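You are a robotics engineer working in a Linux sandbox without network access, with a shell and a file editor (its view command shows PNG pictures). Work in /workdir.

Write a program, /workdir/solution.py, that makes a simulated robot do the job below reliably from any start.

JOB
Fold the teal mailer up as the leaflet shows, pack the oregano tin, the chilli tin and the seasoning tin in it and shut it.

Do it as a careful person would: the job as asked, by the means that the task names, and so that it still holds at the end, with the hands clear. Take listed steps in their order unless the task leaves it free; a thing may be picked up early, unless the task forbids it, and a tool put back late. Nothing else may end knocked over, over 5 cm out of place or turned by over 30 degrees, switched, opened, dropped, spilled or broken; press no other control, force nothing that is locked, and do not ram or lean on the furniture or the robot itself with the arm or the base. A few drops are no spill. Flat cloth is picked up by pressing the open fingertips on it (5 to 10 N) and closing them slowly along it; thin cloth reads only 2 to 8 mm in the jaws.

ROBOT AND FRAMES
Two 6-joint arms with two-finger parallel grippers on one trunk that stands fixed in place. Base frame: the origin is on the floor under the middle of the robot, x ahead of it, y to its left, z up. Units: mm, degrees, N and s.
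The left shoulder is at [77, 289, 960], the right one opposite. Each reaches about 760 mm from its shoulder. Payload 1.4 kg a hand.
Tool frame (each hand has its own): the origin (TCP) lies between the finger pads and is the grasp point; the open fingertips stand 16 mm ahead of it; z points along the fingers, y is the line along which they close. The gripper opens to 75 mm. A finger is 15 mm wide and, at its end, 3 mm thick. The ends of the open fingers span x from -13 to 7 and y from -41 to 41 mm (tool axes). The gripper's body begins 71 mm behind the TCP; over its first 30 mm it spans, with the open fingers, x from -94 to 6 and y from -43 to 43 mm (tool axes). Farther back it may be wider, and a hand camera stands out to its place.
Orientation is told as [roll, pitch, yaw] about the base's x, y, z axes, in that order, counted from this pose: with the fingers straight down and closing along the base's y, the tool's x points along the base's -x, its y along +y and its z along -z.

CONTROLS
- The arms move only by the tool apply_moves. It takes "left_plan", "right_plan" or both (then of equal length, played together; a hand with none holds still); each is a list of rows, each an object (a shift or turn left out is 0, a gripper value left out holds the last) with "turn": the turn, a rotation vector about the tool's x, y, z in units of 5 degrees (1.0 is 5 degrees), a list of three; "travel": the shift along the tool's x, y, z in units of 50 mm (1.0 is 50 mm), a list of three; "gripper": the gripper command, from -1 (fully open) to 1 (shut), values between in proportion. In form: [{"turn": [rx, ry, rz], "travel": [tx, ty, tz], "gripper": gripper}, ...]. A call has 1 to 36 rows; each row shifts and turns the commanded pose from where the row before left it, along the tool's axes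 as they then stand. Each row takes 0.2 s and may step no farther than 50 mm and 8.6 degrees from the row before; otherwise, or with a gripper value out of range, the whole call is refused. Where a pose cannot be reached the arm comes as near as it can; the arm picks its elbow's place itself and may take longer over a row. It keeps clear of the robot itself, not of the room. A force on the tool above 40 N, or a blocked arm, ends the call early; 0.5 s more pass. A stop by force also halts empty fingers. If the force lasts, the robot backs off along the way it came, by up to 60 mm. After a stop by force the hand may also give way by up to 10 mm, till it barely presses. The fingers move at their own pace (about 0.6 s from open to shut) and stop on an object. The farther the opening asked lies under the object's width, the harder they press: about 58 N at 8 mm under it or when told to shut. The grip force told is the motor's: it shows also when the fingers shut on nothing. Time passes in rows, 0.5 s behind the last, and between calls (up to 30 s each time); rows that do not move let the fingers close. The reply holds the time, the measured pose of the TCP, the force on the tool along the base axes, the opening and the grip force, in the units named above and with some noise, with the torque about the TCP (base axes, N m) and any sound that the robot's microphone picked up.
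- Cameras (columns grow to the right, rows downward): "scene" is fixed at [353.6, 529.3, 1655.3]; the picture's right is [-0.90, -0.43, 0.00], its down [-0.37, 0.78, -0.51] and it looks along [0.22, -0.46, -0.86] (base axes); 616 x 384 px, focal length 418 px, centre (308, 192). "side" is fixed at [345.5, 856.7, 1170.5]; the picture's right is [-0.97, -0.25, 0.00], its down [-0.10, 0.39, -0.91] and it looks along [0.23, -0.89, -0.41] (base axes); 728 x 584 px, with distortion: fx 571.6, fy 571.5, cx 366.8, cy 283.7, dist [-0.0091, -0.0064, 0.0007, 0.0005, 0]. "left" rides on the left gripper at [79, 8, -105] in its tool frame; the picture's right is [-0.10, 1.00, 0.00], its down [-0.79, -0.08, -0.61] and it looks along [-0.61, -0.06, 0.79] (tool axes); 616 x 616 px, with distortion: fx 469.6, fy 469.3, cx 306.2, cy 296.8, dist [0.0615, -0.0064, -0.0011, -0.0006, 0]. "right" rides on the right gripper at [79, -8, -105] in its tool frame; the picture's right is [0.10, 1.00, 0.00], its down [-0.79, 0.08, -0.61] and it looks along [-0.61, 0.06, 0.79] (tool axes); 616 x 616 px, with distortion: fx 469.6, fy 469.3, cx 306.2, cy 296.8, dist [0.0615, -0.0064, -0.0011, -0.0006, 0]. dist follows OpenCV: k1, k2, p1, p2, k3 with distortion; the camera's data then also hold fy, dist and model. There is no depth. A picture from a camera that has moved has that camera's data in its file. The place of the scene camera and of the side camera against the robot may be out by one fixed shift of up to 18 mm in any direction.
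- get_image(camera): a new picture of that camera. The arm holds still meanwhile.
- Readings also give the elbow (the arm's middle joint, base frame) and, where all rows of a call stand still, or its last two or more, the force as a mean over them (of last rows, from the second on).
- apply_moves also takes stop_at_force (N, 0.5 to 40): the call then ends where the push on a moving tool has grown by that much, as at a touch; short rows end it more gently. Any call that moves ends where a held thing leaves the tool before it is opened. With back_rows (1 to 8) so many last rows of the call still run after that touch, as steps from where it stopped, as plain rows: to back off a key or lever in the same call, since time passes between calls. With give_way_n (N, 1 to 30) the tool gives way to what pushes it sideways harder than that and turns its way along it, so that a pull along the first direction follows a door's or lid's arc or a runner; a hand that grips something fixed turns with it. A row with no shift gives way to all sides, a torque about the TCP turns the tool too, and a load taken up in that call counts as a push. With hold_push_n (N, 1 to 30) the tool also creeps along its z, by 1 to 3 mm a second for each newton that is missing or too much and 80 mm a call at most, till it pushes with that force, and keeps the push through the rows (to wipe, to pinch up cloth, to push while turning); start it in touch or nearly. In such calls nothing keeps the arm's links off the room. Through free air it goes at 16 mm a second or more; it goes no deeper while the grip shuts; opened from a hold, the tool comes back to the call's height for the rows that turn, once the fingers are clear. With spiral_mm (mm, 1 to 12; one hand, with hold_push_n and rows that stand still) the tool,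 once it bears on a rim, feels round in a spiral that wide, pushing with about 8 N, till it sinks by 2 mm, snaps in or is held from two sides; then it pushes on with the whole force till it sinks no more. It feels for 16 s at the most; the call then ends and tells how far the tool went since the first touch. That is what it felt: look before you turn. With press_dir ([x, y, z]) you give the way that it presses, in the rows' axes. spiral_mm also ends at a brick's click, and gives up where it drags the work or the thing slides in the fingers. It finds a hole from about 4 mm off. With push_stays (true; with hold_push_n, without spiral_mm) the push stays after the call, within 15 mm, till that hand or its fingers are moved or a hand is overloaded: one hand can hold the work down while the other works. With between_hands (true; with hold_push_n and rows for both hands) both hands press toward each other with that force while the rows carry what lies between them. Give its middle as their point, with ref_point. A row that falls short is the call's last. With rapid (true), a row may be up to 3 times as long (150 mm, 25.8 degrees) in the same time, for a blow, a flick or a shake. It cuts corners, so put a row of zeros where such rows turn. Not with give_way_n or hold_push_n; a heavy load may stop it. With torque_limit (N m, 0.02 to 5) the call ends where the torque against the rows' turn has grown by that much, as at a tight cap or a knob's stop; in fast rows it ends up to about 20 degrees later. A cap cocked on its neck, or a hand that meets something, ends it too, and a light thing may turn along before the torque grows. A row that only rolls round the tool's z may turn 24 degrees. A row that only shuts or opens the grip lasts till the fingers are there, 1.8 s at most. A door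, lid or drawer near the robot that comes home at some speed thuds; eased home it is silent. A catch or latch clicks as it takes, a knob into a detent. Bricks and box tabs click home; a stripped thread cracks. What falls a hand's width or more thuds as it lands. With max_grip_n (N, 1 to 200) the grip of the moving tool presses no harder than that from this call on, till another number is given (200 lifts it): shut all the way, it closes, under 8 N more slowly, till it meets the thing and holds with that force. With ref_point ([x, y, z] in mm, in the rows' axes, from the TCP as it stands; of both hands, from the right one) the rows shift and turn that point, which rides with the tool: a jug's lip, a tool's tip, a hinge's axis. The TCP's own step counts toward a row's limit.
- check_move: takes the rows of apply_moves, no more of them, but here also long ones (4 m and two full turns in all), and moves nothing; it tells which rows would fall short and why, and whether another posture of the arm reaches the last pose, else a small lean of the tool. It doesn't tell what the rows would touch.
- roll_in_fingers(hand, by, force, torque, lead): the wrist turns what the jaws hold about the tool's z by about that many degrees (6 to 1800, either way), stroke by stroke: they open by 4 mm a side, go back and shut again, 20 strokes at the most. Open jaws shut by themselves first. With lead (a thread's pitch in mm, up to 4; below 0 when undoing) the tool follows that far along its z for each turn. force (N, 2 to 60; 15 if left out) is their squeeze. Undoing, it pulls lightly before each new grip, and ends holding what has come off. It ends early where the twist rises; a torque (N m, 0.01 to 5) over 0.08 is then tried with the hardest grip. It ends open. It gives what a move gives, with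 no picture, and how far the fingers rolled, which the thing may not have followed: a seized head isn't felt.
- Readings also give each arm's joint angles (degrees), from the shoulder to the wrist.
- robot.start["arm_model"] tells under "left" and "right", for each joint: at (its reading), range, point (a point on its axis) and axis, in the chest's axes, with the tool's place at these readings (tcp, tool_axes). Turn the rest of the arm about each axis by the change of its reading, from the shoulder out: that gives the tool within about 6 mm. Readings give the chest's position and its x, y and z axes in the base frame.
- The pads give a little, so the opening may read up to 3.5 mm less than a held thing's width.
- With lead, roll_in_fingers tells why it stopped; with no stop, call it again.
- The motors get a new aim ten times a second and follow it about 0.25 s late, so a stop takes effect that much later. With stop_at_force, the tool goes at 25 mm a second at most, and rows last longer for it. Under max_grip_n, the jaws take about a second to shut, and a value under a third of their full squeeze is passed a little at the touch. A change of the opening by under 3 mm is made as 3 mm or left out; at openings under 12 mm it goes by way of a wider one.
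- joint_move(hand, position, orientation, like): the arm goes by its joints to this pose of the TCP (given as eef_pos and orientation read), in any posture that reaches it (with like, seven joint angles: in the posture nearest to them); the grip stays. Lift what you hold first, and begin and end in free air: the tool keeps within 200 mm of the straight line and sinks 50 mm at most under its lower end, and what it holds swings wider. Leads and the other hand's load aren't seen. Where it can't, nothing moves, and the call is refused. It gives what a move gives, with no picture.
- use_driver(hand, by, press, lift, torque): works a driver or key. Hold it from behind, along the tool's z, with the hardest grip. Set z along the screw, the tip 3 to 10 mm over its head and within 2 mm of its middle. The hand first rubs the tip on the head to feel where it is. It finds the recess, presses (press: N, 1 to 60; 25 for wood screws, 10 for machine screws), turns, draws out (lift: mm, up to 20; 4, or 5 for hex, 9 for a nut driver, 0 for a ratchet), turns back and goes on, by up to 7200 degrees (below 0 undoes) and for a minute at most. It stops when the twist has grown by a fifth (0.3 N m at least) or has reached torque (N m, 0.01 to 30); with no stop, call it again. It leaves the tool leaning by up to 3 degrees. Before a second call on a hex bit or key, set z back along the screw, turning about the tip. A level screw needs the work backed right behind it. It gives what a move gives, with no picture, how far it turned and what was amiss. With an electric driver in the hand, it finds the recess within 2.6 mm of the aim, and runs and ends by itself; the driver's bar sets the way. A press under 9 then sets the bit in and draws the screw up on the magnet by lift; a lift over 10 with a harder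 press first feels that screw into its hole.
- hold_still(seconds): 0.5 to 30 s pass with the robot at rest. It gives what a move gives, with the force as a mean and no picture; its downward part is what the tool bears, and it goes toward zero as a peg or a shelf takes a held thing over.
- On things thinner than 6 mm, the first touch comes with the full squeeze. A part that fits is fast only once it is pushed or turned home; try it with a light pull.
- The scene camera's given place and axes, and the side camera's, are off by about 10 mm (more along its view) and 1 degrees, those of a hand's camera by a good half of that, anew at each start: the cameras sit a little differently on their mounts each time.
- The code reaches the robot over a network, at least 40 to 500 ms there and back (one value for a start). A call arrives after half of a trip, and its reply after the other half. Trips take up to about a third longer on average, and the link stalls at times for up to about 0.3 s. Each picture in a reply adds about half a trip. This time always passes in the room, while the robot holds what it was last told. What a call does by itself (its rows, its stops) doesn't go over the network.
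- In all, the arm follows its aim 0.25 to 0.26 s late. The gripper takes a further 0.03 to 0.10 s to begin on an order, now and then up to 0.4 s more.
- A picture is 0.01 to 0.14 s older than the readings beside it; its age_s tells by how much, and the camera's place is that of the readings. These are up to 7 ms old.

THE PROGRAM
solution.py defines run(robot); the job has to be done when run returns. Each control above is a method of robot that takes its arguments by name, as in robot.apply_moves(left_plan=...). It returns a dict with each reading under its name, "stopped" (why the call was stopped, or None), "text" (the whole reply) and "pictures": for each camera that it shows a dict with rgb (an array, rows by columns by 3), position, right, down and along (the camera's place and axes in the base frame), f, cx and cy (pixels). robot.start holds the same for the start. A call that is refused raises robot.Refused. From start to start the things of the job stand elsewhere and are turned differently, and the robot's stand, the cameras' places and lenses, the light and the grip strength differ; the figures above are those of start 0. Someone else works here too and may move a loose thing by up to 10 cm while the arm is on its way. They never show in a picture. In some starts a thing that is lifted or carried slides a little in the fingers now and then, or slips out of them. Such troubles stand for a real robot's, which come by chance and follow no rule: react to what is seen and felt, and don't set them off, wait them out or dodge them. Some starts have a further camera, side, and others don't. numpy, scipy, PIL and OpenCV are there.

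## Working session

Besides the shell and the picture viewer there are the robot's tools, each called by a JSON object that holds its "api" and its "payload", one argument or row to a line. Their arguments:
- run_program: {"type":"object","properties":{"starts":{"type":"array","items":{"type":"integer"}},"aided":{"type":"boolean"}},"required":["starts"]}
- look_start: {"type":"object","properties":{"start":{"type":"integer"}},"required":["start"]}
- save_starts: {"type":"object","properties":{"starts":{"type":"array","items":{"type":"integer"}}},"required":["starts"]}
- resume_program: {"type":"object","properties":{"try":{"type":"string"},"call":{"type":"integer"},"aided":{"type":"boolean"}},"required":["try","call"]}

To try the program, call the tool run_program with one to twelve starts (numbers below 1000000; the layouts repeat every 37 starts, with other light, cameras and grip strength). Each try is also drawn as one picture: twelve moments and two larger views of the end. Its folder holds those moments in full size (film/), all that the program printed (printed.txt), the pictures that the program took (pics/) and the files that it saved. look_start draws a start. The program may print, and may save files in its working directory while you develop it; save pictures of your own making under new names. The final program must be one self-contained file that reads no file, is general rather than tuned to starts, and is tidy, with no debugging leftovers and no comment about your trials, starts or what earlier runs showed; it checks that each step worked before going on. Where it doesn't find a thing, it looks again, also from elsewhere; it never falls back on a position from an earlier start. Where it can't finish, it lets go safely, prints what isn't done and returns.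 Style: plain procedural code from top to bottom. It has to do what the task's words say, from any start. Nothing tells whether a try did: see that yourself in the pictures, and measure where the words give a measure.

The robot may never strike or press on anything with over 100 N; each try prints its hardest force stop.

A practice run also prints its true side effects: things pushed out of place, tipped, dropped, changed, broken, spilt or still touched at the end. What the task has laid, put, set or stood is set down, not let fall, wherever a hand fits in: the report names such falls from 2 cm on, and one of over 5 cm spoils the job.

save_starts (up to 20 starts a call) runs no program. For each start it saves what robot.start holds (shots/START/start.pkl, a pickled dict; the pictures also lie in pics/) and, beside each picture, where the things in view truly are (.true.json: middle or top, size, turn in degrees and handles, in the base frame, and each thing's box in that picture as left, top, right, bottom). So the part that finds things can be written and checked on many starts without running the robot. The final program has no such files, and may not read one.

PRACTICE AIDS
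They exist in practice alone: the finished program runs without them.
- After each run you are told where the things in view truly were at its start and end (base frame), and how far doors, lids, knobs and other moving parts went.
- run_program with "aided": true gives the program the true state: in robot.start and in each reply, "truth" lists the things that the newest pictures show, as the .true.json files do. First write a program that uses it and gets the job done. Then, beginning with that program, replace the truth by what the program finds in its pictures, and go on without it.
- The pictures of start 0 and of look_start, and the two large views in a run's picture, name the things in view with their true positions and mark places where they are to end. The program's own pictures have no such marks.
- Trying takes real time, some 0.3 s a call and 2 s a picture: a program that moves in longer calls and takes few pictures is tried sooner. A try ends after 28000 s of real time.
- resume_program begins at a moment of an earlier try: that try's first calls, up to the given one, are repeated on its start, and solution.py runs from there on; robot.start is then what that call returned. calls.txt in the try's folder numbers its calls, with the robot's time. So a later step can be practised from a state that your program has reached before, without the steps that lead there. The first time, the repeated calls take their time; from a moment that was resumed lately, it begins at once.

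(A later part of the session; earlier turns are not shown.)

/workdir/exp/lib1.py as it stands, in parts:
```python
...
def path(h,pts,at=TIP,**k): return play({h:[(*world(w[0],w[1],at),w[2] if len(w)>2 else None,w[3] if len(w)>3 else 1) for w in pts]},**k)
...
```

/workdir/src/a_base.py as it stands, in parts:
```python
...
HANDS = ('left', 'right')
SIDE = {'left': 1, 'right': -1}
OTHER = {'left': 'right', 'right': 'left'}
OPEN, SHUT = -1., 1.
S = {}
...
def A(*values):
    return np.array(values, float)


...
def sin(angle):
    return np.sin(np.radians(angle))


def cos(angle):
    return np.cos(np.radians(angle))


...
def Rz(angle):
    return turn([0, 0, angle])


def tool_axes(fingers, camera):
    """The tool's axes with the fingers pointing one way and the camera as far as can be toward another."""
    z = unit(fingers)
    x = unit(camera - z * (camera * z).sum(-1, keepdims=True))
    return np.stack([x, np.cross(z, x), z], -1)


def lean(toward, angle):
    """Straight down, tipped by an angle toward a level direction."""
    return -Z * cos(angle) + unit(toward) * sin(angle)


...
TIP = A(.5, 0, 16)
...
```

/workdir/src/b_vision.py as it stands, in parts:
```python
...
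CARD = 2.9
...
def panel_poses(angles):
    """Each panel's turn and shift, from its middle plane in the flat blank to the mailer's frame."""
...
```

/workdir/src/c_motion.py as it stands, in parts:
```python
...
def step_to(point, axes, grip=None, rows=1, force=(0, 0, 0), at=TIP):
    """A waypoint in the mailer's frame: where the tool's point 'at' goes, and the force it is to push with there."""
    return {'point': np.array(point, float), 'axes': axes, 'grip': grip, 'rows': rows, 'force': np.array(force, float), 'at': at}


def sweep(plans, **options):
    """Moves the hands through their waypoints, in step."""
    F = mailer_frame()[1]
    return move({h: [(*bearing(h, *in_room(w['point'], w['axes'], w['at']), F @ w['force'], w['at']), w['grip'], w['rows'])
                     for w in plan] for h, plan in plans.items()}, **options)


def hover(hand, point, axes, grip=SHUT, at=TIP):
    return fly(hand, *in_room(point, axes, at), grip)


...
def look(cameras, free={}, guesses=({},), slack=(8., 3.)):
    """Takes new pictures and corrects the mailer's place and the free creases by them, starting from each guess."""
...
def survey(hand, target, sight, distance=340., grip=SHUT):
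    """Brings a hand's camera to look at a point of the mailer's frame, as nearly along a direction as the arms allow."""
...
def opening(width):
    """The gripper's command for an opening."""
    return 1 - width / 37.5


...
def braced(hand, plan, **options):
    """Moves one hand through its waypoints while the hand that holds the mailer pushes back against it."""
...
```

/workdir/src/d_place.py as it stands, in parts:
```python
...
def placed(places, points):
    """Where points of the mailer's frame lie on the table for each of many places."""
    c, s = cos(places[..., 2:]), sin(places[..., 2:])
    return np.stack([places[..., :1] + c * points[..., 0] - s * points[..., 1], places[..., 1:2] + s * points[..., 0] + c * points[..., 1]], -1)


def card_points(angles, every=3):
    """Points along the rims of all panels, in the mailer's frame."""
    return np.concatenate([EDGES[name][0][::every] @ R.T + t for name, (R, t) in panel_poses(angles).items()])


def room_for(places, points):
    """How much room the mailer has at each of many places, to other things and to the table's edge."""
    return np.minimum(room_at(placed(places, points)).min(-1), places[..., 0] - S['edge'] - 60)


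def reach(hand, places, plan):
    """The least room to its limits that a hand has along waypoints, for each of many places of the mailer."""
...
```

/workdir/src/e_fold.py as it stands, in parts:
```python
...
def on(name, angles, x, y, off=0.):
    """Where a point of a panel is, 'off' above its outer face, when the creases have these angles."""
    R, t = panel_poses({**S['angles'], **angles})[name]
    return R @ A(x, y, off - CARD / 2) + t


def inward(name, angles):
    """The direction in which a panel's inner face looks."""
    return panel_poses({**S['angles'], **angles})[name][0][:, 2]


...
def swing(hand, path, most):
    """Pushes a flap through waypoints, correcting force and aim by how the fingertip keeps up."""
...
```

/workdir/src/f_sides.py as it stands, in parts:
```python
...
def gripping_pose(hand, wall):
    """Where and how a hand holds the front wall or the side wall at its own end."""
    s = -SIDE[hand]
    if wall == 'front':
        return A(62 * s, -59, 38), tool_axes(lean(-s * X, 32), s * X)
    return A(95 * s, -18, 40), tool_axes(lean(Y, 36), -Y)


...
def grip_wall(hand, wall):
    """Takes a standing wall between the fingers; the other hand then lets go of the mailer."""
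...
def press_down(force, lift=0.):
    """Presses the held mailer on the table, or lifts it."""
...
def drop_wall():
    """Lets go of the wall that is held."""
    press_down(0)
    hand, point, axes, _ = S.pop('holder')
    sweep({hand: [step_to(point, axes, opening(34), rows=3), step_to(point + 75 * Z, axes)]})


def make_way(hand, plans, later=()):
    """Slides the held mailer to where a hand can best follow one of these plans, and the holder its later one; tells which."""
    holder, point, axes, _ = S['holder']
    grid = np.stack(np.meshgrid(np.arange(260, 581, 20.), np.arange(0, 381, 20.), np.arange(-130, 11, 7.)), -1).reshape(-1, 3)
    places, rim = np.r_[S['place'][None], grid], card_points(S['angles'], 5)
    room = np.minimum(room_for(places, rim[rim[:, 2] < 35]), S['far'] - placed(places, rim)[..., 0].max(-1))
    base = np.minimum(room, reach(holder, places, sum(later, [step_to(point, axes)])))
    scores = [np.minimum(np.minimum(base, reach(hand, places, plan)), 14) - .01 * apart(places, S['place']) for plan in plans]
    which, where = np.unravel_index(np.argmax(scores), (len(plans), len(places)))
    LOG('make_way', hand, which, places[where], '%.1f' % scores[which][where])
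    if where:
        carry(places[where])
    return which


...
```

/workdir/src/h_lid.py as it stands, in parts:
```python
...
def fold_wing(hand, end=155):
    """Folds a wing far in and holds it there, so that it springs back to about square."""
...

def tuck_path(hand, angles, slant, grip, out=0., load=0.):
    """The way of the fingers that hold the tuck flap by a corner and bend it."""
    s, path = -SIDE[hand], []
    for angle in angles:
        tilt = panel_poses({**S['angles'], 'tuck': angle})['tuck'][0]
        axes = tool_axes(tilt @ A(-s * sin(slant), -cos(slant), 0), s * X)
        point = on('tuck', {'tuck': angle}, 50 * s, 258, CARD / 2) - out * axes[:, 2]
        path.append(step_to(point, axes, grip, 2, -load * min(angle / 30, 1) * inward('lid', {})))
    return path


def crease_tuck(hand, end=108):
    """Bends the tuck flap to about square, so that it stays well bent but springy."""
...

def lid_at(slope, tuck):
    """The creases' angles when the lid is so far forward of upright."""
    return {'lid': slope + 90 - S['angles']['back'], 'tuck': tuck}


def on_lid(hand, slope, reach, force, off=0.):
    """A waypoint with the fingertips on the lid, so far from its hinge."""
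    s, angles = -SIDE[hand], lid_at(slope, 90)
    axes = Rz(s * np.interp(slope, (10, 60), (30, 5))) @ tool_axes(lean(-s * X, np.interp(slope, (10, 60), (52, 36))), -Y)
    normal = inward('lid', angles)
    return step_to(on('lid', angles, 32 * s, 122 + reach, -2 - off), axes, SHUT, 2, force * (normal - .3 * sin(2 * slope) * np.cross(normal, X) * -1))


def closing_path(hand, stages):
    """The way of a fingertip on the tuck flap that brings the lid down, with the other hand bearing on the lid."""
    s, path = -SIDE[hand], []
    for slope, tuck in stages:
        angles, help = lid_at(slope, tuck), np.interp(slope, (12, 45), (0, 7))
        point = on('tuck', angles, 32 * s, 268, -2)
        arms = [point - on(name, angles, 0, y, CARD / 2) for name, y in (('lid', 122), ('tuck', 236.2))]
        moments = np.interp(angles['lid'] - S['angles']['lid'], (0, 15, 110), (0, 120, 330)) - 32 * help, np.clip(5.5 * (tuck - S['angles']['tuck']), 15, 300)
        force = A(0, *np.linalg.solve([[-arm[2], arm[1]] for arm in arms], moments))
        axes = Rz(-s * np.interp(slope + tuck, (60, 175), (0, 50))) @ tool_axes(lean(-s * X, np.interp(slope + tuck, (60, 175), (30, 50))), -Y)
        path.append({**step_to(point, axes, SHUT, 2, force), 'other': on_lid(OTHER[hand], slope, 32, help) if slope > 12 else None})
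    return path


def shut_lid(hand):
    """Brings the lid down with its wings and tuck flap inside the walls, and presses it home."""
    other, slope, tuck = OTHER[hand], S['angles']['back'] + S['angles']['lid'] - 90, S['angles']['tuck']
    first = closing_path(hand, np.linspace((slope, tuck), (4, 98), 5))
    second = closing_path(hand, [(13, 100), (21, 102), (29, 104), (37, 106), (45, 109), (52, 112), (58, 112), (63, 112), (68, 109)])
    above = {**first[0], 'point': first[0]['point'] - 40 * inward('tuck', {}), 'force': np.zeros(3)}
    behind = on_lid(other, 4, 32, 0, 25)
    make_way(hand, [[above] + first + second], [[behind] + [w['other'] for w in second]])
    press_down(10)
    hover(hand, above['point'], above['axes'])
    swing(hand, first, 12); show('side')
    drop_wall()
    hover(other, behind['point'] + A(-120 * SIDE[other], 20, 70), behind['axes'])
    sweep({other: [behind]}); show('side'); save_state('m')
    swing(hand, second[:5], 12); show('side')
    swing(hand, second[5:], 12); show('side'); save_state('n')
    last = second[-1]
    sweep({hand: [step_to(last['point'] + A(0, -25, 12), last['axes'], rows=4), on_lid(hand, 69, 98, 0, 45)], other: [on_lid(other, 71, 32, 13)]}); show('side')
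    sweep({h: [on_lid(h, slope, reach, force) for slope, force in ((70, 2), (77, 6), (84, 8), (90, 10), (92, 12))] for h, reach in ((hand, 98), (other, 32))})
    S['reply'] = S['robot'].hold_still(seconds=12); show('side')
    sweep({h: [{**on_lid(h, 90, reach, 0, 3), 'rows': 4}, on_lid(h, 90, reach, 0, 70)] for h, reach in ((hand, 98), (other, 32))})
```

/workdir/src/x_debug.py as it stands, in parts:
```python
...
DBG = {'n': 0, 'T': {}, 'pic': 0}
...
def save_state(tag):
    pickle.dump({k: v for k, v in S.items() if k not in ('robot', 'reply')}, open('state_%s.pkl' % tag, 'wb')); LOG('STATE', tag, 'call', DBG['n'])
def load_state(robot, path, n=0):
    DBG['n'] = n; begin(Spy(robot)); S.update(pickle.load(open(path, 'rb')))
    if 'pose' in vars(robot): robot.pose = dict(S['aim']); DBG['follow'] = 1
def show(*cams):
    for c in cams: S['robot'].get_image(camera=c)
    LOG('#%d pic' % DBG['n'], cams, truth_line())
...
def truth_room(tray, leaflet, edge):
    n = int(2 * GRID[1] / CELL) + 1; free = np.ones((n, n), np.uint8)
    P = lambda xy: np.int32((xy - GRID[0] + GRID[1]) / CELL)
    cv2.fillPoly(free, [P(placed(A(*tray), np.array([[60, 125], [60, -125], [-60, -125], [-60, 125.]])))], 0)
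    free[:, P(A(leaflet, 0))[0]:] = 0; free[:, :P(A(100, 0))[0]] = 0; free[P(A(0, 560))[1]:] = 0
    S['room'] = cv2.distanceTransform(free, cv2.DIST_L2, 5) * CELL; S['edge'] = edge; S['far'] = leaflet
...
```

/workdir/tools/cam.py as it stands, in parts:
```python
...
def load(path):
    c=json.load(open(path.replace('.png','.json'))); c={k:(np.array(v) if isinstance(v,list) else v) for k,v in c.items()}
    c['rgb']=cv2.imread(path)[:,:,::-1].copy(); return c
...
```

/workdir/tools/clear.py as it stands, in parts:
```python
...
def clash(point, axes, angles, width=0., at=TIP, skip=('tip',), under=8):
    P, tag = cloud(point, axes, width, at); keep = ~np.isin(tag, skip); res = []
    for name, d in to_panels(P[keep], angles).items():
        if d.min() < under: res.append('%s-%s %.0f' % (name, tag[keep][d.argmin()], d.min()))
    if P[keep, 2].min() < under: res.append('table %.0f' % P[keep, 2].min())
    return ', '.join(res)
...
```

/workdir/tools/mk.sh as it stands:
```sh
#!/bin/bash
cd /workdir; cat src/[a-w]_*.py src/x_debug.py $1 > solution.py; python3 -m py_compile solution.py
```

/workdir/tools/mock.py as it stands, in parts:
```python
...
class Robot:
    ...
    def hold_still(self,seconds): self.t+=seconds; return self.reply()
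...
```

```bash
cd /workdir && cat tools/env.py; cat > /tmp/t5.py <<'E'
exec(open('/workdir/tools/env.py').read()); exec(open('/workdir/tools/clear.py').read())
S.update(pickle.load(open('/workdir/runs/041_start12/state_d.pkl','rb')))
S['angles'].update({'front ear L': 90, 'back ear L': 90, 'back': 86,'wing L':88,'wing R':88,'tuck':58,'lid':-20})
truth_room((430,-105,-90),650,300)
grid = np.stack(np.meshgrid(np.arange(260, 581, 20.), np.arange(0, 381, 20.), np.arange(-130, 11, 7.)), -1).reshape(-1, 3)
rim=card_points(S['angles'],5)
room=np.minimum(room_for(grid, rim[rim[:, 2] < 35]), S['far'] - placed(grid, rim)[..., 0].max(-1))
stages=list(np.linspace((-24,58),(4,98),5))+[(13, 100), (21, 102), (29, 104), (37, 106), (45, 109), (52, 112), (58, 112), (63, 112), (68, 109)]
for hand in HANDS:
  s=-SIDE[hand]; o=OTHER[hand]
  base=closing_path(hand,stages)
  h2=reach(o,grid,[w['other'] for w in base if w['other']]+[on_lid(o,90,32,0)]); hold_=reach(o,grid,[step_to(*gripping_pose(o,'side'))])
  for slew in (35,50,70,90):
   for l1 in (42,50):
    for cn,cam in (('-Y',-Y),('own',s*X),('far',-s*X)):
        P=[{**w,'axes':Rz(-s*np.interp(a+b,(60,175),(slew*.3,slew)))@tool_axes(lean(-s*X,np.interp(a+b,(60,175),(25,l1))),Rz(s*slew)@cam)} for w,(a,b) in zip(base,stages)]
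        r1=reach(hand,grid,P); sc=np.minimum.reduce([room,h2,hold_,r1]); k=sc.argmax()
        if sc[k]>4: print(hand,slew,l1,cn,grid[k],'%.0f'%sc[k],(sc>6).sum(), clash(P[-2]['point'],P[-2]['axes'],{**S['angles'],**lid_at(*stages[-2])},under=3),'|',clash(P[0]['point'],P[0]['axes'],S['angles'],under=3))
E
python3 /tmp/t5.py
```

```text
import runpy,os,numpy as np
os.makedirs('/tmp/mock',exist_ok=True); os.chdir('/tmp/mock')
G=runpy.run_path('/workdir/solution.py'); G=G['run'].__globals__
globals().update(G)
left 35 42 -Y [ 380.  120. -102.] 6 0 lid-finger -0, tuck-finger -1 | 
left 35 42 own [ 400.   80. -102.] 12 6  | 
left 35 42 far [ 380.   80. -102.] 10 8 tuck-finger 1 | 
left 35 50 -Y [ 380.  120. -102.] 6 0 lid-finger -1, tuck-finger -1 | 
left 35 50 own [ 400.   80. -102.] 12 6  | 
left 35 50 far [ 380.   80. -102.] 10 8 tuck-finger 0 | 
left 50 42 -Y [ 380.  100. -102.] 10 5 lid-finger -1, tuck-finger -1 | 
left 50 42 own [380.  80. -95.] 4 0  | tuck-finger 1
left 50 42 far [ 400.   80. -102.] 10 8  | 
left 50 50 -Y [ 380.  100. -102.] 10 5 lid-finger 1, tuck-finger -0 | 
left 50 50 own [380.  80. -95.] 4 0  | tuck-finger 1
left 50 50 far [ 400.   80. -102.] 10 8  | 
left 70 42 -Y [ 400.  100. -102.] 9 12 tuck-finger 2 | tuck-finger 3
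left 70 42 far [ 400.   80. -102.] 11 8  | tuck-finger 3
left 70 50 -Y [ 400.  100. -102.] 9 12  | tuck-finger 3
left 70 50 far [ 400.   80. -102.] 11 4  | tuck-finger 3
left 90 42 -Y [ 400.  120. -109.] 16 25  | tuck-finger 2
left 90 42 far [ 400.   80. -102.] 12 14  | tuck-finger 2
left 90 50 -Y [ 400.  120. -109.] 16 25  | tuck-finger 2
left 90 50 far [ 400.   80. -102.] 10 9  | tuck-finger 2
right 50 42 own [380.  80. -81.] 8 1  | tuck-finger 1
right 50 50 own [380.  80. -81.] 8 1  | tuck-finger 1
right 70 42 own [380.  80. -81.] 9 3  | tuck-finger -1
right 70 50 own [400.  80. -81.] 8 1  | tuck-finger -1
right 90 42 own [380. 140. -81.] 4 0  | tuck-finger -1
```

```bash
cd /workdir && python3 - <<'E'
import pickle
L=pickle.load(open('/workdir/an/layouts.pkl','rb')); print(type(L)); 
k=list(L)[0] if isinstance(L,dict) else 0; print(L[k])
E
cat > /tmp/t6.py <<'E'
exec(open('/tmp/t5.py').read().split('for hand in HANDS')[0])
truth_room((430,-305,-90),900,100)
def table(name,hand,plan,x=420):
    print(name,hand,'rows y=80..260, cols yaw -130..-18')
    for y in (80,140,200,260):
        print('   ',np.int32(reach(hand,np.array([(x,y,a) for a in np.arange(-130,-17,14.)]),plan)))
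for o in HANDS:
    table('holder',o,[step_to(*gripping_pose(o,'side'))])
    table('on_lid',o,[on_lid(o,a,32,0) for a in (4,20,40,60,90)])
    s=-SIDE[o]
    for slew in (70,90):
        P=[{**w,'axes':Rz(-s*np.interp(a+b,(60,175),(slew*.3,slew)))@tool_axes(lean(-s*X,np.interp(a+b,(60,175),(25,46))),Rz(s*slew)@-Y)} for w,(a,b) in zip(closing_path(o,stages),stages)]
        table('tuck %d'%slew,o,P)
E
python3 /tmp/t6.py
```

```text
<class 'dict'>
{'teal mailer': {'name': 'teal mailer', 'centre': [430.0, 158.0, 741.0], 'size': [196.0, 118.0, 3.0], 'yaw': -112.0, 'tilt': 0, 'foot_top_z': [740.0, 743.0], 'box': [213, 118, 515, 326]}, 'oregano tin': {'name': 'oregano tin', 'centre': [667.0, -155.0, 753.0], 'size': [47.0, 47.0, 18.0], 'yaw': 114.0, 'tilt': 0, 'foot_top_z': [744.0, 762.0]}, 'teal mailer inside': {'name': 'teal mailer inside', 'top': [433.0, 157.0, 743.0], 'size': [152.0, 91.0], 'yaw': -112.0}, 'chilli tin': {'name': 'chilli tin', 'centre': [592.0, -178.0, 753.0], 'size': [47.0, 47.0, 18.0], 'yaw': 97.0, 'tilt': 0, 'foot_top_z': [744.0, 762.0], 'box': [-18, 381, 5, 404]}, 'seasoning tin': {'name': 'seasoning tin', 'centre': [518.0, -201.0, 753.0], 'size': [47.0, 47.0, 18.0], 'yaw': 111.0, 'tilt': 0, 'foot_top_z': [744.0, 762.0]}, 'teal mailer right front ear': {'name': 'teal mailer right front ear', 'centre': [302.0, 78.0, 741.0], 'handles': [[298.0, 57.0, 741.0]], 'moves': 'turns', 'axis': [-0.93, 0.37, 0.0], 'pivot': [310.0, 103.0, 741.0], 'now': -0.0, 'shut_open': [90.0, 0.0], 'box': [179, -2, 296, 118]}, 'teal mailer front wall': {'name': 'teal mailer front wall', 'centre': [346.0, 191.0, 741.0], 'moves': 'turns', 'axis': [0.37, 0.93, 0.0], 'pivot': [375.0, 180.0, 741.0], 'now': 0.0, 'shut_open': [90.0, 0.0], 'box': [263, 9, 573, 216]}, 'teal mailer right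 outer wall': {'name': 'teal mailer right outer wall', 'centre': [382.0, 37.0, 741.0], 'moves': 'turns', 'axis': [-0.93, 0.37, 0.0], 'pivot': [393.0, 67.0, 741.0], 'now': -0.0, 'shut_open': [90.0, 0.0], 'box': [128, 78, 259, 266]}, 'teal mailer right wall top': {'name': 'teal mailer right wall top', 'centre': [369.0, 5.0, 741.0], 'moves': 'turns', 'axis': [-0.93, 0.37, 0.0], 'pivot': [370.0, 8.0, 741.0], 'now': 0.0, 'shut_open': [90.0, 0.0], 'box': [120, 81, 159, 237]}, 'teal mailer right inner wall': {'name': 'teal mailer right inner wall', 'centre': [356.0, -27.0, 741.0], 'handles': [[348.0, -49.0, 741.0]], 'moves': 'turns', 'axis': [-0.93, 0.37, 0.0], 'pivot': [368.0, 2.0, 741.0], 'now': 0.0, 'shut_open': [90.0, 0.0], 'box': [24, 43, 151, 235]}, 'teal mailer right back ear': {'name': 'teal mailer right back ear', 'centre': [468.0, 13.0, 741.0], 'handles': [[457.0, -5.0, 741.0]], 'moves': 'turns', 'axis': [-0.93, 0.37, 0.0], 'pivot': [479.0, 36.0, 741.0], 'now': 0.0, 'shut_open': [90.0, 0.0], 'box': [148, 249, 217, 321]}, 'teal mailer back wall': {'name': 'teal mailer back wall', 'centre': [514.0, 125.0, 741.0], 'moves': 'turns', 'axis': [-0.37, -0.93, 0.0], 'pivot': [484.0, 136.0, 741.0], 'now': -0.0, 'shut_open': [90.0, 0.0], 'box': [198, 266, 421, 376]}, 'teal mailer left front ear': {'name': 'teal mailer left front ear', 'centre': [391.0, 304.0, 741.0], 'handles': [[402.0, 321.0, 741.0]], 'moves': 'turns', 'axis': [0.93, -0.37, 0.0], 'pivot': [380.0, 280.0, 741.0], 'now': -0.0, 'shut_open': [90.0, 0.0], 'box': [513, 135, 617, 233]}, 'teal mailer left outer wall': {'name': 'teal mailer left outer wall', 'centre': [477.0, 279.0, 741.0], 'moves': 'turns', 'axis': [0.93, -0.37, 0.0], 'pivot': [466.0, 249.0, 741.0], 'now': -0.0, 'shut_open': [90.0, 0.0], 'box': [466, 215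, 586, 322]}, 'teal mailer left wall top': {'name': 'teal mailer left wall top', 'centre': [490.0, 311.0, 741.0], 'moves': 'turns', 'axis': [0.93, -0.37, 0.0], 'pivot': [489.0, 308.0, 741.0], 'now': 0.0, 'shut_open': [90.0, 0.0], 'box': [514, 245, 588, 326]}, 'teal mailer right lid wing': {'name': 'teal mailer right lid wing', 'centre': [556.0, -11.0, 741.0], 'handles': [[559.0, -36.0, 741.0]], 'moves': 'turns', 'axis': [-0.93, 0.37, 0.0], 'pivot': [563.0, 12.0, 741.0], 'now': 0.0, 'shut_open': [90.0, 0.0], 'box': [161, 325, 208, 403]}}
holder left rows y=80..260, cols yaw -130..-18
    [54 46 40 37 27 22 23 10 -8]
    [52 43 36 31 27 22 23 19  0]
    [53 44 35 29 26 22 23 31 10]
    [58 47 38 30 25 22 23 30 23]
on_lid left rows y=80..260, cols yaw -130..-18
    [-70 -57 -39 -17  11  36  38  38  29]
    [-61 -51 -36 -22   0  28  36  36  28]
    [-55 -47 -36 -27 -14  15  36  36  28]
    [-51 -47 -38 -31 -26   1  24  36  32]
tuck 70 left rows y=80..260, cols yaw -130..-18
    [-21 -11  -2  12  19  22  20  -2 -22]
    [-15  -9   5  17  19  22  30   7 -14]
    [-17 -13   5  16  15  18  26  19  -4]
    [-20 -16   0  12  13  13  18  28   9]
tuck 90 left rows y=80..260, cols yaw -130..-18
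    [-10  -4   8  19  19  23  18   0 -15]
    [-12   4  14  21  19  23  27   7  -9]
    [-6  4 14 18 19 23 30 17 -1]
    [-7  1 10 15 17 23 30 30  9]
holder right rows y=80..260, cols yaw -130..-18
    [18 23 29 40 53 68 67 52 34]
    [13 23 29 40 53 60 49 35 18]
    [-8 10 26 37 41 38 29 16  0]
    [-37 -17   0  11  16  14   7  -4 -20]
on_lid right rows y=80..260, cols yaw -130..-18
    [  45   32   -2  -36  -66  -90 -109 -122 -129]
    [  40   24  -11  -46  -78 -105 -125 -141 -150]
    [  35   11  -23  -58  -92 -121 -144 -161 -172]
    [  24   -3  -37  -73 -108 -138 -163 -182 -194]
tuck 70 right rows y=80..260, cols yaw -130..-18
    [  9   9  -5 -20 -34 -48 -59 -69 -76]
    [  4  -6 -20 -35 -50 -64 -77 -87 -95]
    [ -14  -24  -38  -53  -68  -83  -96 -107 -116]
    [ -43  -44  -57  -72  -88 -102 -116 -128 -138]
tuck 90 right rows y=80..260, cols yaw -130..-18
    [ -2   9  -2 -14 -27 -38 -49 -58 -65]
    [-24  -7 -18 -31 -43 -56 -67 -76 -84]
    [ -53  -27  -37  -49  -62  -74  -86  -96 -105]
    [ -81  -55  -57  -69  -82  -95 -107 -118 -127]
```

```bash
cd /workdir && python3 - <<'E'
p='/workdir/src/h_lid.py'; t=open(p).read()
a=t.index('def on_lid'); b=t.index('def closing_path')
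t=t[:a]+'''def on_lid(hand, slope, reach, force, off=0., axes=None):
    """A waypoint with the fingertips on the lid, so far from its hinge."""
    s, angles = -SIDE[hand], lid_at(slope, 90)
    if axes is None:
        axes = Rz(s * np.interp(slope, (10, 60), (10, -8))) @ tool_axes(lean(-s * X, np.interp(slope, (10, 60), (50, 42))), -Y)
    normal = inward('lid', angles)
    return step_to(on('lid', angles, 32 * s, 122 + reach, -2 - off), axes, SHUT, 2, force * (normal + .3 * sin(2 * slope) * np.cross(normal, X)),
                   TIP + 5 * X * np.clip(3 * axes[:, 0] @ normal, -1, 1))


'''+t[b:]
t=t.replace("""        axes = Rz(-s * np.interp(slope + tuck, (60, 175), (0, 50))) @ tool_axes(lean(-s * X, np.interp(slope + tuck, (60, 175), (30, 50))), -Y)
        path.append({**step_to(point, axes, SHUT, 2, force),""","""        slew, rake = (np.interp(slope + tuck, (60, 175), ends) for ends in ((15, 85), (22, 47)))
        axes = Rz(-s * slew) @ tool_axes(lean(-s * X, rake), Rz(85 * s) @ -Y)
        path.append({**step_to(point, axes, SHUT, 2, force),""")
a=t.index("    last = second[-1]")
t=t[:a]+'''    last = second[-1]
    press = lambda slope, force, off=0.: {hand: on_lid(hand, slope, 98, force, off, last['axes']), other: on_lid(other, slope, 32, force, off)}
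    sweep({hand: [step_to(last['point'] + A(0, -25, 12), last['axes'], rows=4), press(69, 0, 45)[hand]], other: [press(71, 13)[other]]}); show('side')
    sweep({h: [press(70, 2 if h == hand else 12)[h]] + [press(*stage)[h] for stage in ((77, 7), (84, 9), (90, 11), (92, 12))] for h in HANDS})
    S['reply'] = S['robot'].hold_still(seconds=12); show('side')
    sweep({h: [{**press(90, 0, 3)[h], 'rows': 4}, press(90, 0, 70)[h]] for h in HANDS})
'''
open(p,'w').write(t)
p='/workdir/src/f_sides.py'; t=open(p).read()
t=t.replace("    if where:\n        carry","    DBG['score'] = scores[which][where], places[where]\n    if where:\n        carry")
open(p,'w').write(t)
E
cat > exp/e24.py <<'E'


def look_lid(hand, free):
    survey(hand, A(0, 50, 100), A(.5 * SIDE[hand], .45, -.75))
    return look([hand], free, slack=(4., 1.5))


def run(robot):
    load_state(robot, '/workdir/runs/041_start12/state_d.pkl', 353)
    S['angles'].update({'front ear L': 90, 'back ear L': 90, 'back': 86})
    press_down(3)
    grip_wall('left', 'side'); show('side')
    look_lid('right', {'back': 2., 'lid': 8., 'tuck': 8., 'wing L': 4., 'wing R': 4.}); save_state('a')
    fold_wing('right'); show('side')
    look_lid('right', {'back': 2., 'lid': 8., 'wing R': 8.}); save_state('b')
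    grip_wall('right', 'side'); show('side')
    look_lid('left', {'back': 2., 'lid': 8., 'wing L': 4.})
    fold_wing('left'); show('side')
    look_lid('left', {'back': 2., 'lid': 8., 'wing L': 8., 'tuck': 5.}); save_state('c')
    if 'pose' in vars(robot):
        crease_tuck('left'); shut_lid('left')
E
tools/mk.sh exp/e24.py; python3 tools/mock.py 12 | tail -8; grep -E "make_way|reach" /tmp/mock/log.txt | cut -c1-200; cat tools/mock.py | head -70
```

```text
call 81 right margin (-7.9, 1, [58.0, 27.0, 121.0, 15.0, 119.0, 56.0], [297.0, -18.0, 784.0])
call 82 right margin (-1.0, 0, [57.0, 26.0, 120.0, 13.0, 121.0, 56.0], [313.0, -2.0, 801.0])
call 94 left margin (1.3, 1, [47.0, -6.0, 156.0, -19.0, 118.0, 35.0], [318.0, 103.0, 861.0])
call 95 left margin (-2.7, 1, [48.0, -4.0, 158.0, -23.0, 118.0, 36.0], [310.0, 105.0, 847.0])
call 97 left margin (-21.4, 3, [53.0, -11.0, 159.0, -8.0, 119.0, 40.0], [271.0, 110.0, 847.0])
call 99 left margin (-17.5, 4, [45.0, -3.0, 155.0, -5.0, 111.0, 32.0], [281.0, 135.0, 818.0])
call 101 left margin (-13.0, 0, [45.0, 2.0, 157.0, -13.0, 112.0, 33.0], [282.0, 136.0, 798.0])
sim time 167.0000000000001 calls 101
make_way right 0 [400. 140. -95.] 13.6
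make_way left 0 [340. 100. -60.] 12.7
make_way left 0 [360.  20. -46.] 12.9
make_way left 0 [380. 120. -95.] 0.9
"""usage: mock.py START  -- runs solution.py against a kinematic stand-in (no physics) to catch crashes"""
import sys,os,pickle,runpy,copy,numpy as np,cv2
os.makedirs('/tmp/mock',exist_ok=True); os.chdir('/tmp/mock')
G=runpy.run_path('/workdir/solution.py'); G=G['run'].__globals__
s=int(sys.argv[1]); st=pickle.load(open(f'/workdir/shots/{s}/start.pkl','rb')); T=pickle.load(open('/workdir/an/layouts.pkl','rb'))[s]
from scipy.spatial.transform import Rotation as Rot
def body(p,R):
    P=p+G['HAND_POINTS']@R.T; return np.maximum(P[:,0]-168,800-P[:,2]).min()/2
class Robot:
    class Refused(Exception): pass
    def __init__(self):
        self.start=st; self.pose={h:G['reading'](h,st) for h in G['HANDS']}; self.t=0; self.w={h:75. for h in self.pose}; self.n=0
        self.mount={h:(R.T@(G['camera_pose'](st['pictures'][h])[0]-p),R.T@G['camera_pose'](st['pictures'][h])[1]) for h,(p,R) in self.pose.items()}
        self.place=np.array([*T['teal mailer']['centre'][:2],T['teal mailer']['yaw']]); self.angles={}
    def reply(self,text=''):
        r={'stopped':None,'text':text,'time':self.t,'pictures':{}}
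        for h,(p,R) in self.pose.items():
            r[h+'_eef_pos']=p.tolist(); r[h+'_orientation']=Rot.from_matrix(R@np.diag([-1.,1,-1])).as_euler('xyz',degrees=True).tolist()
            r[h+'_force']=[0,0,0]; r[h+'_width']=self.w[h]; r[h+'_grasp_force']=0
        return r
    def apply_moves(self,left_plan=None,right_plan=None,**k):
        self.n+=1
        for h,plan in (('left',left_plan),('right',right_plan)):
            if not plan: continue
            assert 1<=len(plan)<=36; p,R=self.pose[h]; worst=(99,)
            for i,row in enumerate(plan):
                t=np.array(row.get('travel',[0,0,0]))*50; v=np.array(row.get('turn',[0,0,0]))*5
                assert np.linalg.norm(t)<=50 and np.linalg.norm(v)<=8.6,(t,v)
                p=p+R@t; R=R@G['turn'](v); worst=min(worst,(round(float(min(G['inverse'](h,p,R)[1],body(p,R))),1),i,G['inverse'](h,p,R)[0].round().tolist(),p.round().tolist()))
                if 'gripper' in row: self.w[h]=(1-row['gripper'])*37.5
            if worst[0]<2: print('call',self.n,h,'margin',worst)
            self.pose[h]=(p,R)
        self.t+=.2*len(left_plan or right_plan)+.5
        return self.reply()
    def hold_still(self,seconds): self.t+=seconds; return self.reply()
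    def get_image(self,camera):
        self.n+=1; pic={k:v for k,v in st['pictures'][camera].items()}
        if camera in self.pose:
            p,R=self.pose[camera]; ax=R@self.mount[camera][1]; pic.update(position=p+R@self.mount[camera][0],right=ax[:,0],down=ax[:,1],along=ax[:,2])
        eye,ax=G['camera_pose'](pic); im=np.full(pic['rgb'].shape,(215,185,140),np.uint8)
        place,angles=(G['S']['place'],G['S']['angles']) if G['DBG'].get('follow') else (self.place,self.angles)
        o,F=G['mailer_frame'](place)
        for n,(R,t) in G['panel_poses'](angles).items():
            O=np.array(G['PANELS'][n][3],float); O=np.concatenate([np.linspace(a,b,8,endpoint=False) for a,b in zip(O,np.roll(O,-1,0))])
            C=((np.c_[O,np.full(len(O),1.45)]@R.T+t)@F.T+o-eye)@ax; C=C[C[:,2]>20]
            if len(C)>2: cv2.fillPoly(im,[np.int32(np.clip(G['pixels'](pic,C),-3000,3000)*16)],(70,180,185),cv2.LINE_AA,4)
        pic['rgb']=im; return {'pictures':{camera:pic},'text':'','stopped':None}
import collections; G['DBG']['T']=collections.defaultdict(lambda: {'now':0,'n':0})
if 'prise' in G:
    _p=G['prise']
    def prise(hand,name,edge,normal,camera,bends,*a,**k):
        b=G['braced']
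        def once(*a,**k): b(*a,**k); G['S']['angles'].update({n:.35*v for n,v in bends.items()})
        G['braced']=once; _p(hand,name,edge,normal,camera,bends,*a,**k); G['braced']=b
    G['prise']=prise
if 'tip_back' in G:
    _t=G['tip_back']
    def tip_back(*a):
        l=G['look']; G['look']=lambda *a,**k: (l(*a,**k),G['S']['angles'].update(floor=10))[0]; out=_t(*a); G['look']=l; return out
    G['tip_back']=tip_back
r=Robot(); G['run'](r); print('sim time',r.t,'calls',r.n)
```

```bash
cd /workdir && cat > /tmp/t6.py <<'E'
exec(open('/tmp/t5.py').read().split('for hand in HANDS')[0])
truth_room((430,-305,-90),900,100)
def table(name,hand,plan):
    print(name,hand,'rows y=80,140,200; blocks x=400,440,480; cols yaw -130..-74')
    for y in (80,140,200):
        print('   ',*[np.int32(reach(hand,np.array([(x,y,a) for a in np.arange(-130,-73,14.)]),plan)) for x in (400,440,480)])
P=closing_path('left',stages); last=P[-1]
table('tuck first','left',P[:5]); table('tuck second','left',P[5:])
table('after','left',[step_to(last['point'] + A(0, -14, 10), last['axes'])]+[on_lid('left',a,98,0,o,tool_axes(lean(Y,30),-Y)) for a,o in ((69,30),(90,0))])
for sl,le in ((10,50),(0,55),(-10,55),(0,62)):
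    table('lid 4 %d %d'%(sl,le),'right',[on_lid('right',a,32,0,o,Rz(sl)@tool_axes(lean(-X,le),-Y)) for a,o in ((4,25),(13,0))])
table('lid 60','right',[on_lid('right',a,32,0) for a in (45,60,90)])
E
python3 /tmp/t6.py
```

```text
tuck first left rows y=80,140,200; blocks x=400,440,480; cols yaw -130..-74
    [-14  -9   6  17  26] [-28 -20 -10   0  12] [-45 -37 -28 -16  -4]
    [-16  -2   9  18  26] [-19 -12  -8   6  17] [-36 -30 -21 -11   0]
    [-9  0  8 16 23] [-20 -14 -11   7  17] [-30 -25 -18  -9   1]
tuck second left rows y=80,140,200; blocks x=400,440,480; cols yaw -130..-74
    [28 24 16 11  9] [35 32 31 31 29] [25 39 39 41 49]
    [27 19 16 11  9] [31 28 25 25 29] [25 38 33 34 39]
    [29 19 13 11  9] [26 28 22 20 23] [20 33 31 29 31]
after left rows y=80,140,200; blocks x=400,440,480; cols yaw -130..-74
    [26 19  9  4  2] [35 30 28 24 22] [45 38 36 39 42]
    [25 17  9  4  2] [34 26 22 24 22] [44 35 31 32 37]
    [28 18  9  4  2] [37 26 20 18 22] [46 35 29 27 30]
lid 4 10 50 right rows y=80,140,200; blocks x=400,440,480; cols yaw -130..-74
    [ 50  50  30  -3 -35] [ 52  45  11 -22 -54] [ 54  26  -7 -41 -74]
    [ 45  54  21 -12 -46] [ 47  35   2 -31 -64] [ 47  17 -15 -50 -83]
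    [ 40  40   8 -25 -59] [ 42  22  -9 -43 -77] [ 34   5 -27 -61 -95]
lid 4 0 55 right rows y=80,140,200; blocks x=400,440,480; cols yaw -130..-74
    [ 40  52  44  20 -14] [ 42  53  35   0 -33] [ 43  48  15 -18 -53]
    [ 35  47  43  10 -23] [ 37  49  25  -7 -42] [ 39  38   6 -26 -61]
    [ 31  43  30  -2 -36] [ 33  42  12 -19 -54] [ 35  25  -4 -37 -72]
lid 4 -10 55 right rows y=80,140,200; blocks x=400,440,480; cols yaw -130..-74
    [32 43 52 39  7] [ 34  45  51  20 -12] [ 35  46  32   1 -31]
    [27 38 50 28 -3] [ 29  40  40  10 -21] [ 31  42  22  -8 -40]
    [ 23  35  43  14 -16] [ 26  37  26  -2 -34] [ 28  36   9 -20 -52]
lid 4 0 62 right rows y=80,140,200; blocks x=400,440,480; cols yaw -130..-74
    [ 38  49  39  26 -11] [ 40  49  38   6 -31] [ 41  48  22 -13 -51]
    [ 34  44  44  17 -19] [ 36  46  33  -1 -38] [ 37  46  14 -20 -58]
    [ 31  40  37   4 -30] [ 32  42  20 -12 -49] [ 34  33   2 -31 -67]
lid 60 right rows y=80,140,200; blocks x=400,440,480; cols yaw -130..-74
    [30 45 56 37  9] [33 47 46 19 -9] [ 35  49  28   0 -28]
    [25 39 51 25 -2] [ 28  42  34   7 -20] [ 31  40  16 -10 -38]
    [ 21  35  35  10 -17] [ 24  38  19  -6 -34] [ 27  25   2 -23 -52]
```

```bash
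cd /workdir && python3 - <<'E'
p='/workdir/src/h_lid.py'; t=open(p).read()
t=t.replace("np.interp(slope, (10, 60), (10, -8))) @ tool_axes(lean(-s * X, np.interp(slope, (10, 60), (50, 42))), -Y)","np.interp(slope, (10, 60), (0, -12))) @ tool_axes(lean(-s * X, np.interp(slope, (10, 60), (56, 45))), -Y)")
t=t.replace("((15, 85), (22, 47))","((32, 85), (30, 47))")
a=t.index('def tuck_path'); b=t.index('def lid_at')
t=t[:a]+'''def tuck_path(hand, stages, slant, grip, out=0., load=0.):
    """The way of the fingers that hold the tuck flap by a corner and bend it."""
    s, path = -SIDE[hand], []
    for stage in stages:
        angles = lid_at(*stage)
        axes = tool_axes(panel_poses({**S['angles'], **angles})['tuck'][0] @ A(-s * sin(slant), -cos(slant), 0), s * X)
        point = on('tuck', angles, 50 * s, 258, CARD / 2) - out * axes[:, 2]
        path.append(step_to(point, axes, grip, 2, -load * min(stage[1] / 30, 1) * inward('lid', angles)))
    return path


def crease_tuck(hand):
    """Bends the tuck flap to about square, so that it stays well bent but springy, and draws the lid upright."""
    start = S['angles']['back'] + S['angles']['lid'] - 90, S['angles'].get('tuck', 0)
    bent, drawn, rest = (min(start[0], -12), 108), (10, 64), (-2, 58)

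    def plans(slant):
        return (tuck_path(hand, [start], slant, opening(50), 65) + tuck_path(hand, [start], slant, opening(50)),
                tuck_path(hand, [start, start, *np.linspace(start, bent, 10)], slant, SHUT, load=2),
                tuck_path(hand, [*np.linspace(bent, drawn, 5), drawn, rest], slant, SHUT) + tuck_path(hand, [rest, rest], slant, opening(40))
                + tuck_path(hand, [rest], slant, None, 65))

    slants = (30, 45, 60)
    way_in, path, way_out = plans(slants[make_way(hand, [sum(plans(slant), []) for slant in slants])])
    press_down(12)
    hover(hand, way_in[0]['point'], way_in[0]['axes'], way_in[0]['grip'])
    braced(hand, way_in + path)
    S['reply'] = S['robot'].hold_still(seconds=3)
    show('side')
    braced(hand, way_out)
    S['angles'].update(lid_at(*rest))


'''+t[b:]
a=t.index("    above = {**first[0]")
t=t[:a]+'''    above = {**first[0], 'point': first[0]['point'] - 40 * inward('tuck', {}), 'force': np.zeros(3)}
    behind, last = on_lid(other, 4, 32, 0, 25), second[-1]
    press = lambda slope, force, off=0.: {hand: on_lid(hand, slope, 98, force, off, tool_axes(lean(Y, 30), -Y)), other: on_lid(other, slope, 32, force, off)}
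    around = [step_to(last['point'] + A(0, -14, 10), last['axes'], rows=4), press(69, 0, 30)[hand]]
    make_way(hand, [[above] + first + second + around + [press(90, 0)[hand]]], [[behind] + [w['other'] for w in second]])
    press_down(10)
    hover(hand, above['point'], above['axes'])
    swing(hand, first, 12); show('side')
    drop_wall()
    hover(other, behind['point'] + A(-120 * SIDE[other], 20, 70), behind['axes'], SHUT, behind['at'])
    sweep({other: [behind]}); show('side'); save_state('m')
    swing(hand, second[:5], 12); show('side')
    swing(hand, second[5:], 12); show('side'); save_state('n')
    sweep({hand: around, other: [press(71, 13)[other]]}); show('side')
    sweep({h: [press(70, 2 if h == hand else 12)[h]] + [press(*stage)[h] for stage in ((77, 7), (84, 9), (90, 11), (92, 12))] for h in HANDS})
    S['reply'] = S['robot'].hold_still(seconds=12); show('side')
    sweep({h: [{**press(90, 0, 3)[h], 'rows': 4}, press(90, 0, 70)[h]] for h in HANDS})
'''
open(p,'w').write(t)
E
tools/mk.sh exp/e24.py; python3 tools/mock.py 12 | tail -8; grep -E "make_way|reach" /tmp/mock/log.txt | cut -c1-200
```

```text
call 76 right margin (-0.9, 1, [37.0, 15.0, 144.0, -2.0, 107.0, 28.0], [309.0, -149.0, 773.0])
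call 77 right margin (-1.4, 1, [37.0, 15.0, 144.0, -2.0, 107.0, 28.0], [308.0, -149.0, 772.0])
call 78 right margin (-1.9, 1, [37.0, 15.0, 144.0, -2.0, 107.0, 28.0], [307.0, -150.0, 772.0])
call 79 right margin (-2.5, 1, [37.0, 15.0, 144.0, -1.0, 107.0, 28.0], [305.0, -151.0, 771.0])
call 81 right margin (1.2, 0, [37.0, 14.0, 144.0, -3.0, 108.0, 28.0], [314.0, -145.0, 778.0])
call 97 left margin (-9.8, 3, [64.0, 17.0, 126.0, 6.0, 128.0, 58.0], [296.0, -17.0, 843.0])
call 99 left margin (0.5, 5, [54.0, 29.0, 109.0, 30.0, 111.0, 51.0], [307.0, 7.0, 808.0])
sim time 166.6000000000001 calls 101
make_way right 0 [400. 140. -95.] 13.6
make_way left 0 [340. 100. -60.] 12.7
make_way left 0 [420.  20. -46.] 12.3
make_way left 0 [420.   0. -88.] 12.4
```

{"api": "resume_program", "payload": {
  "try": "runs/041_start12",
  "call": 353,
  "aided": true
}}

```text
start 12: the program ran to its end; ended at 784 s after 65 calls; force stops 0; side effects: gift right side is still touched; gift right inner is still touched; picture: runs/042_start12/film.png
truly, at the start (base frame, mm): teal mailer middle [379.0, 58.0, 741.0], turned -66.0 degrees; oregano tin middle [316.0, -319.0, 753.0], turned -66.0 degrees; teal mailer inside top [383.0, 60.0, 743.0], turned -66.0 degrees; chilli tin middle [390.0, -296.0, 753.0], turned -83.0 degrees; seasoning tin middle [465.0, -273.0, 753.0], turned -69.0 degrees; teal mailer front wall middle [297.0, 21.0, 741.0], turned to 0.0 degrees (shut 90.0, open 0.0); teal mailer left front ear middle [248.0, 132.0, 741.0], turned to -0.0 degrees (shut 90.0, open 0.0); teal mailer left outer wall middle [326.0, 177.0, 741.0], turned to -0.0 degrees (shut 90.0, open 0.0); teal mailer right front ear middle [348.0, -89.0, 741.0], turned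 to -0.0 degrees (shut 90.0, open 0.0); teal mailer left wall top middle [312.0, 209.0, 741.0], turned to 0.0 degrees (shut 90.0, open 0.0); narrow packing tray middle [390.0, -296.0, 745.0], turned -73.0 degrees; teal mailer right outer wall middle [433.0, -60.0, 741.0], turned to -0.0 degrees (shut 90.0, open 0.0); teal mailer back wall middle [462.0, 96.0, 741.0], turned to -0.0 degrees (shut 90.0, open 0.0); teal mailer left inner wall middle [297.0, 240.0, 741.0], turned to 0.0 degrees (shut 90.0, open 0.0); teal mailer left back ear middle [411.0, 206.0, 741.0], turned to 0.0 degrees (shut 90.0, open 0.0); teal mailer right wall top middle [447.0, -92.0, 741.0], turned to 0.0 degrees (shut 90.0, open 0.0)
truly, at the end (base frame, mm): teal mailer middle [384.0, 127.0, 741.0], turned -54.0 degrees; oregano tin middle [316.0, -319.0, 753.0], turned -66.0 degrees; teal mailer inside top [388.0, 130.0, 743.0], turned -54.0 degrees; chilli tin middle [390.0, -296.0, 753.0], turned -83.0 degrees; seasoning tin middle [465.0, -273.0, 753.0], turned -69.0 degrees; teal mailer right front ear middle [414.0, 31.0, 772.0], turned to 89.8 degrees (shut 90.0, open 0.0); teal mailer right wall top middle [440.0, 51.0, 805.0], turned to 79.8 degrees (shut 90.0, open 0.0); teal mailer right inner wall middle [439.0, 53.0, 775.0], turned to 100.5 degrees (shut 90.0, open 0.0); teal mailer right outer wall middle [442.0, 48.0, 773.0], turned to 90.2 degrees (shut 90.0, open 0.0); teal mailer right back ear middle [467.0, 70.0, 771.0], turned to 89.8 degrees (shut 90.0, open 0.0); teal mailer front wall middle [337.0, 92.0, 773.0], turned to 89.5 degrees (shut 90.0, open 0.0); teal mailer right lid wing middle [502.0, 77.0, 862.0], turned to 1.4 degrees (shut 90.0, open 0.0); teal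 mailer back wall middle [432.0, 162.0, 773.0], turned to 90.9 degrees (shut 90.0, open 0.0); teal mailer lid middle [438.0, 166.0, 861.0], turned to -8.7 degrees (shut 90.0, open 0.0); teal mailer tuck flap middle [447.0, 173.0, 946.0], turned to -1.0 degrees (shut 90.0, open 0.0); teal mailer left lid wing middle [372.0, 255.0, 862.0], turned to 1.4 degrees (shut 90.0, open 0.0)
truly, parts that move: teal mailer front wall turns from 90 (shut) to 0 (open) degrees: 0 at the start, 0 to 91.2 on the way, 89.5 at the end; teal mailer left front ear turns from 90 (shut) to 0 (open) degrees: -0 at the start, -5.9 to 163.9 on the way, 89.5 at the end; teal mailer left outer wall turns from 90 (shut) to 0 (open) degrees: -0 at the start, -0 to 90.4 on the way, 89.6 at the end; teal mailer right front ear turns from 90 (shut) to 0 (open) degrees: -0 at the start, -0 to 90 on the way, 89.8 at the end; teal mailer left wall top turns from 90 (shut) to 0 (open) degrees: 0 at the start, 0 to 99.4 on the way, 80.9 at the end; teal mailer right outer wall turns from 90 (shut) to 0 (open) degrees: -0 at the start, -0 to 90.4 on the way, 90.2 at the end; teal mailer back wall turns from 90 (shut) to 0 (open) degrees: -0 at the start, -0 to 91.2 on the way, 90.9 at the end; teal mailer left inner wall turns from 90 (shut) to 0 (open) degrees: 0 at the start, 0 to 108.7 on the way, 98.4 at the end
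```

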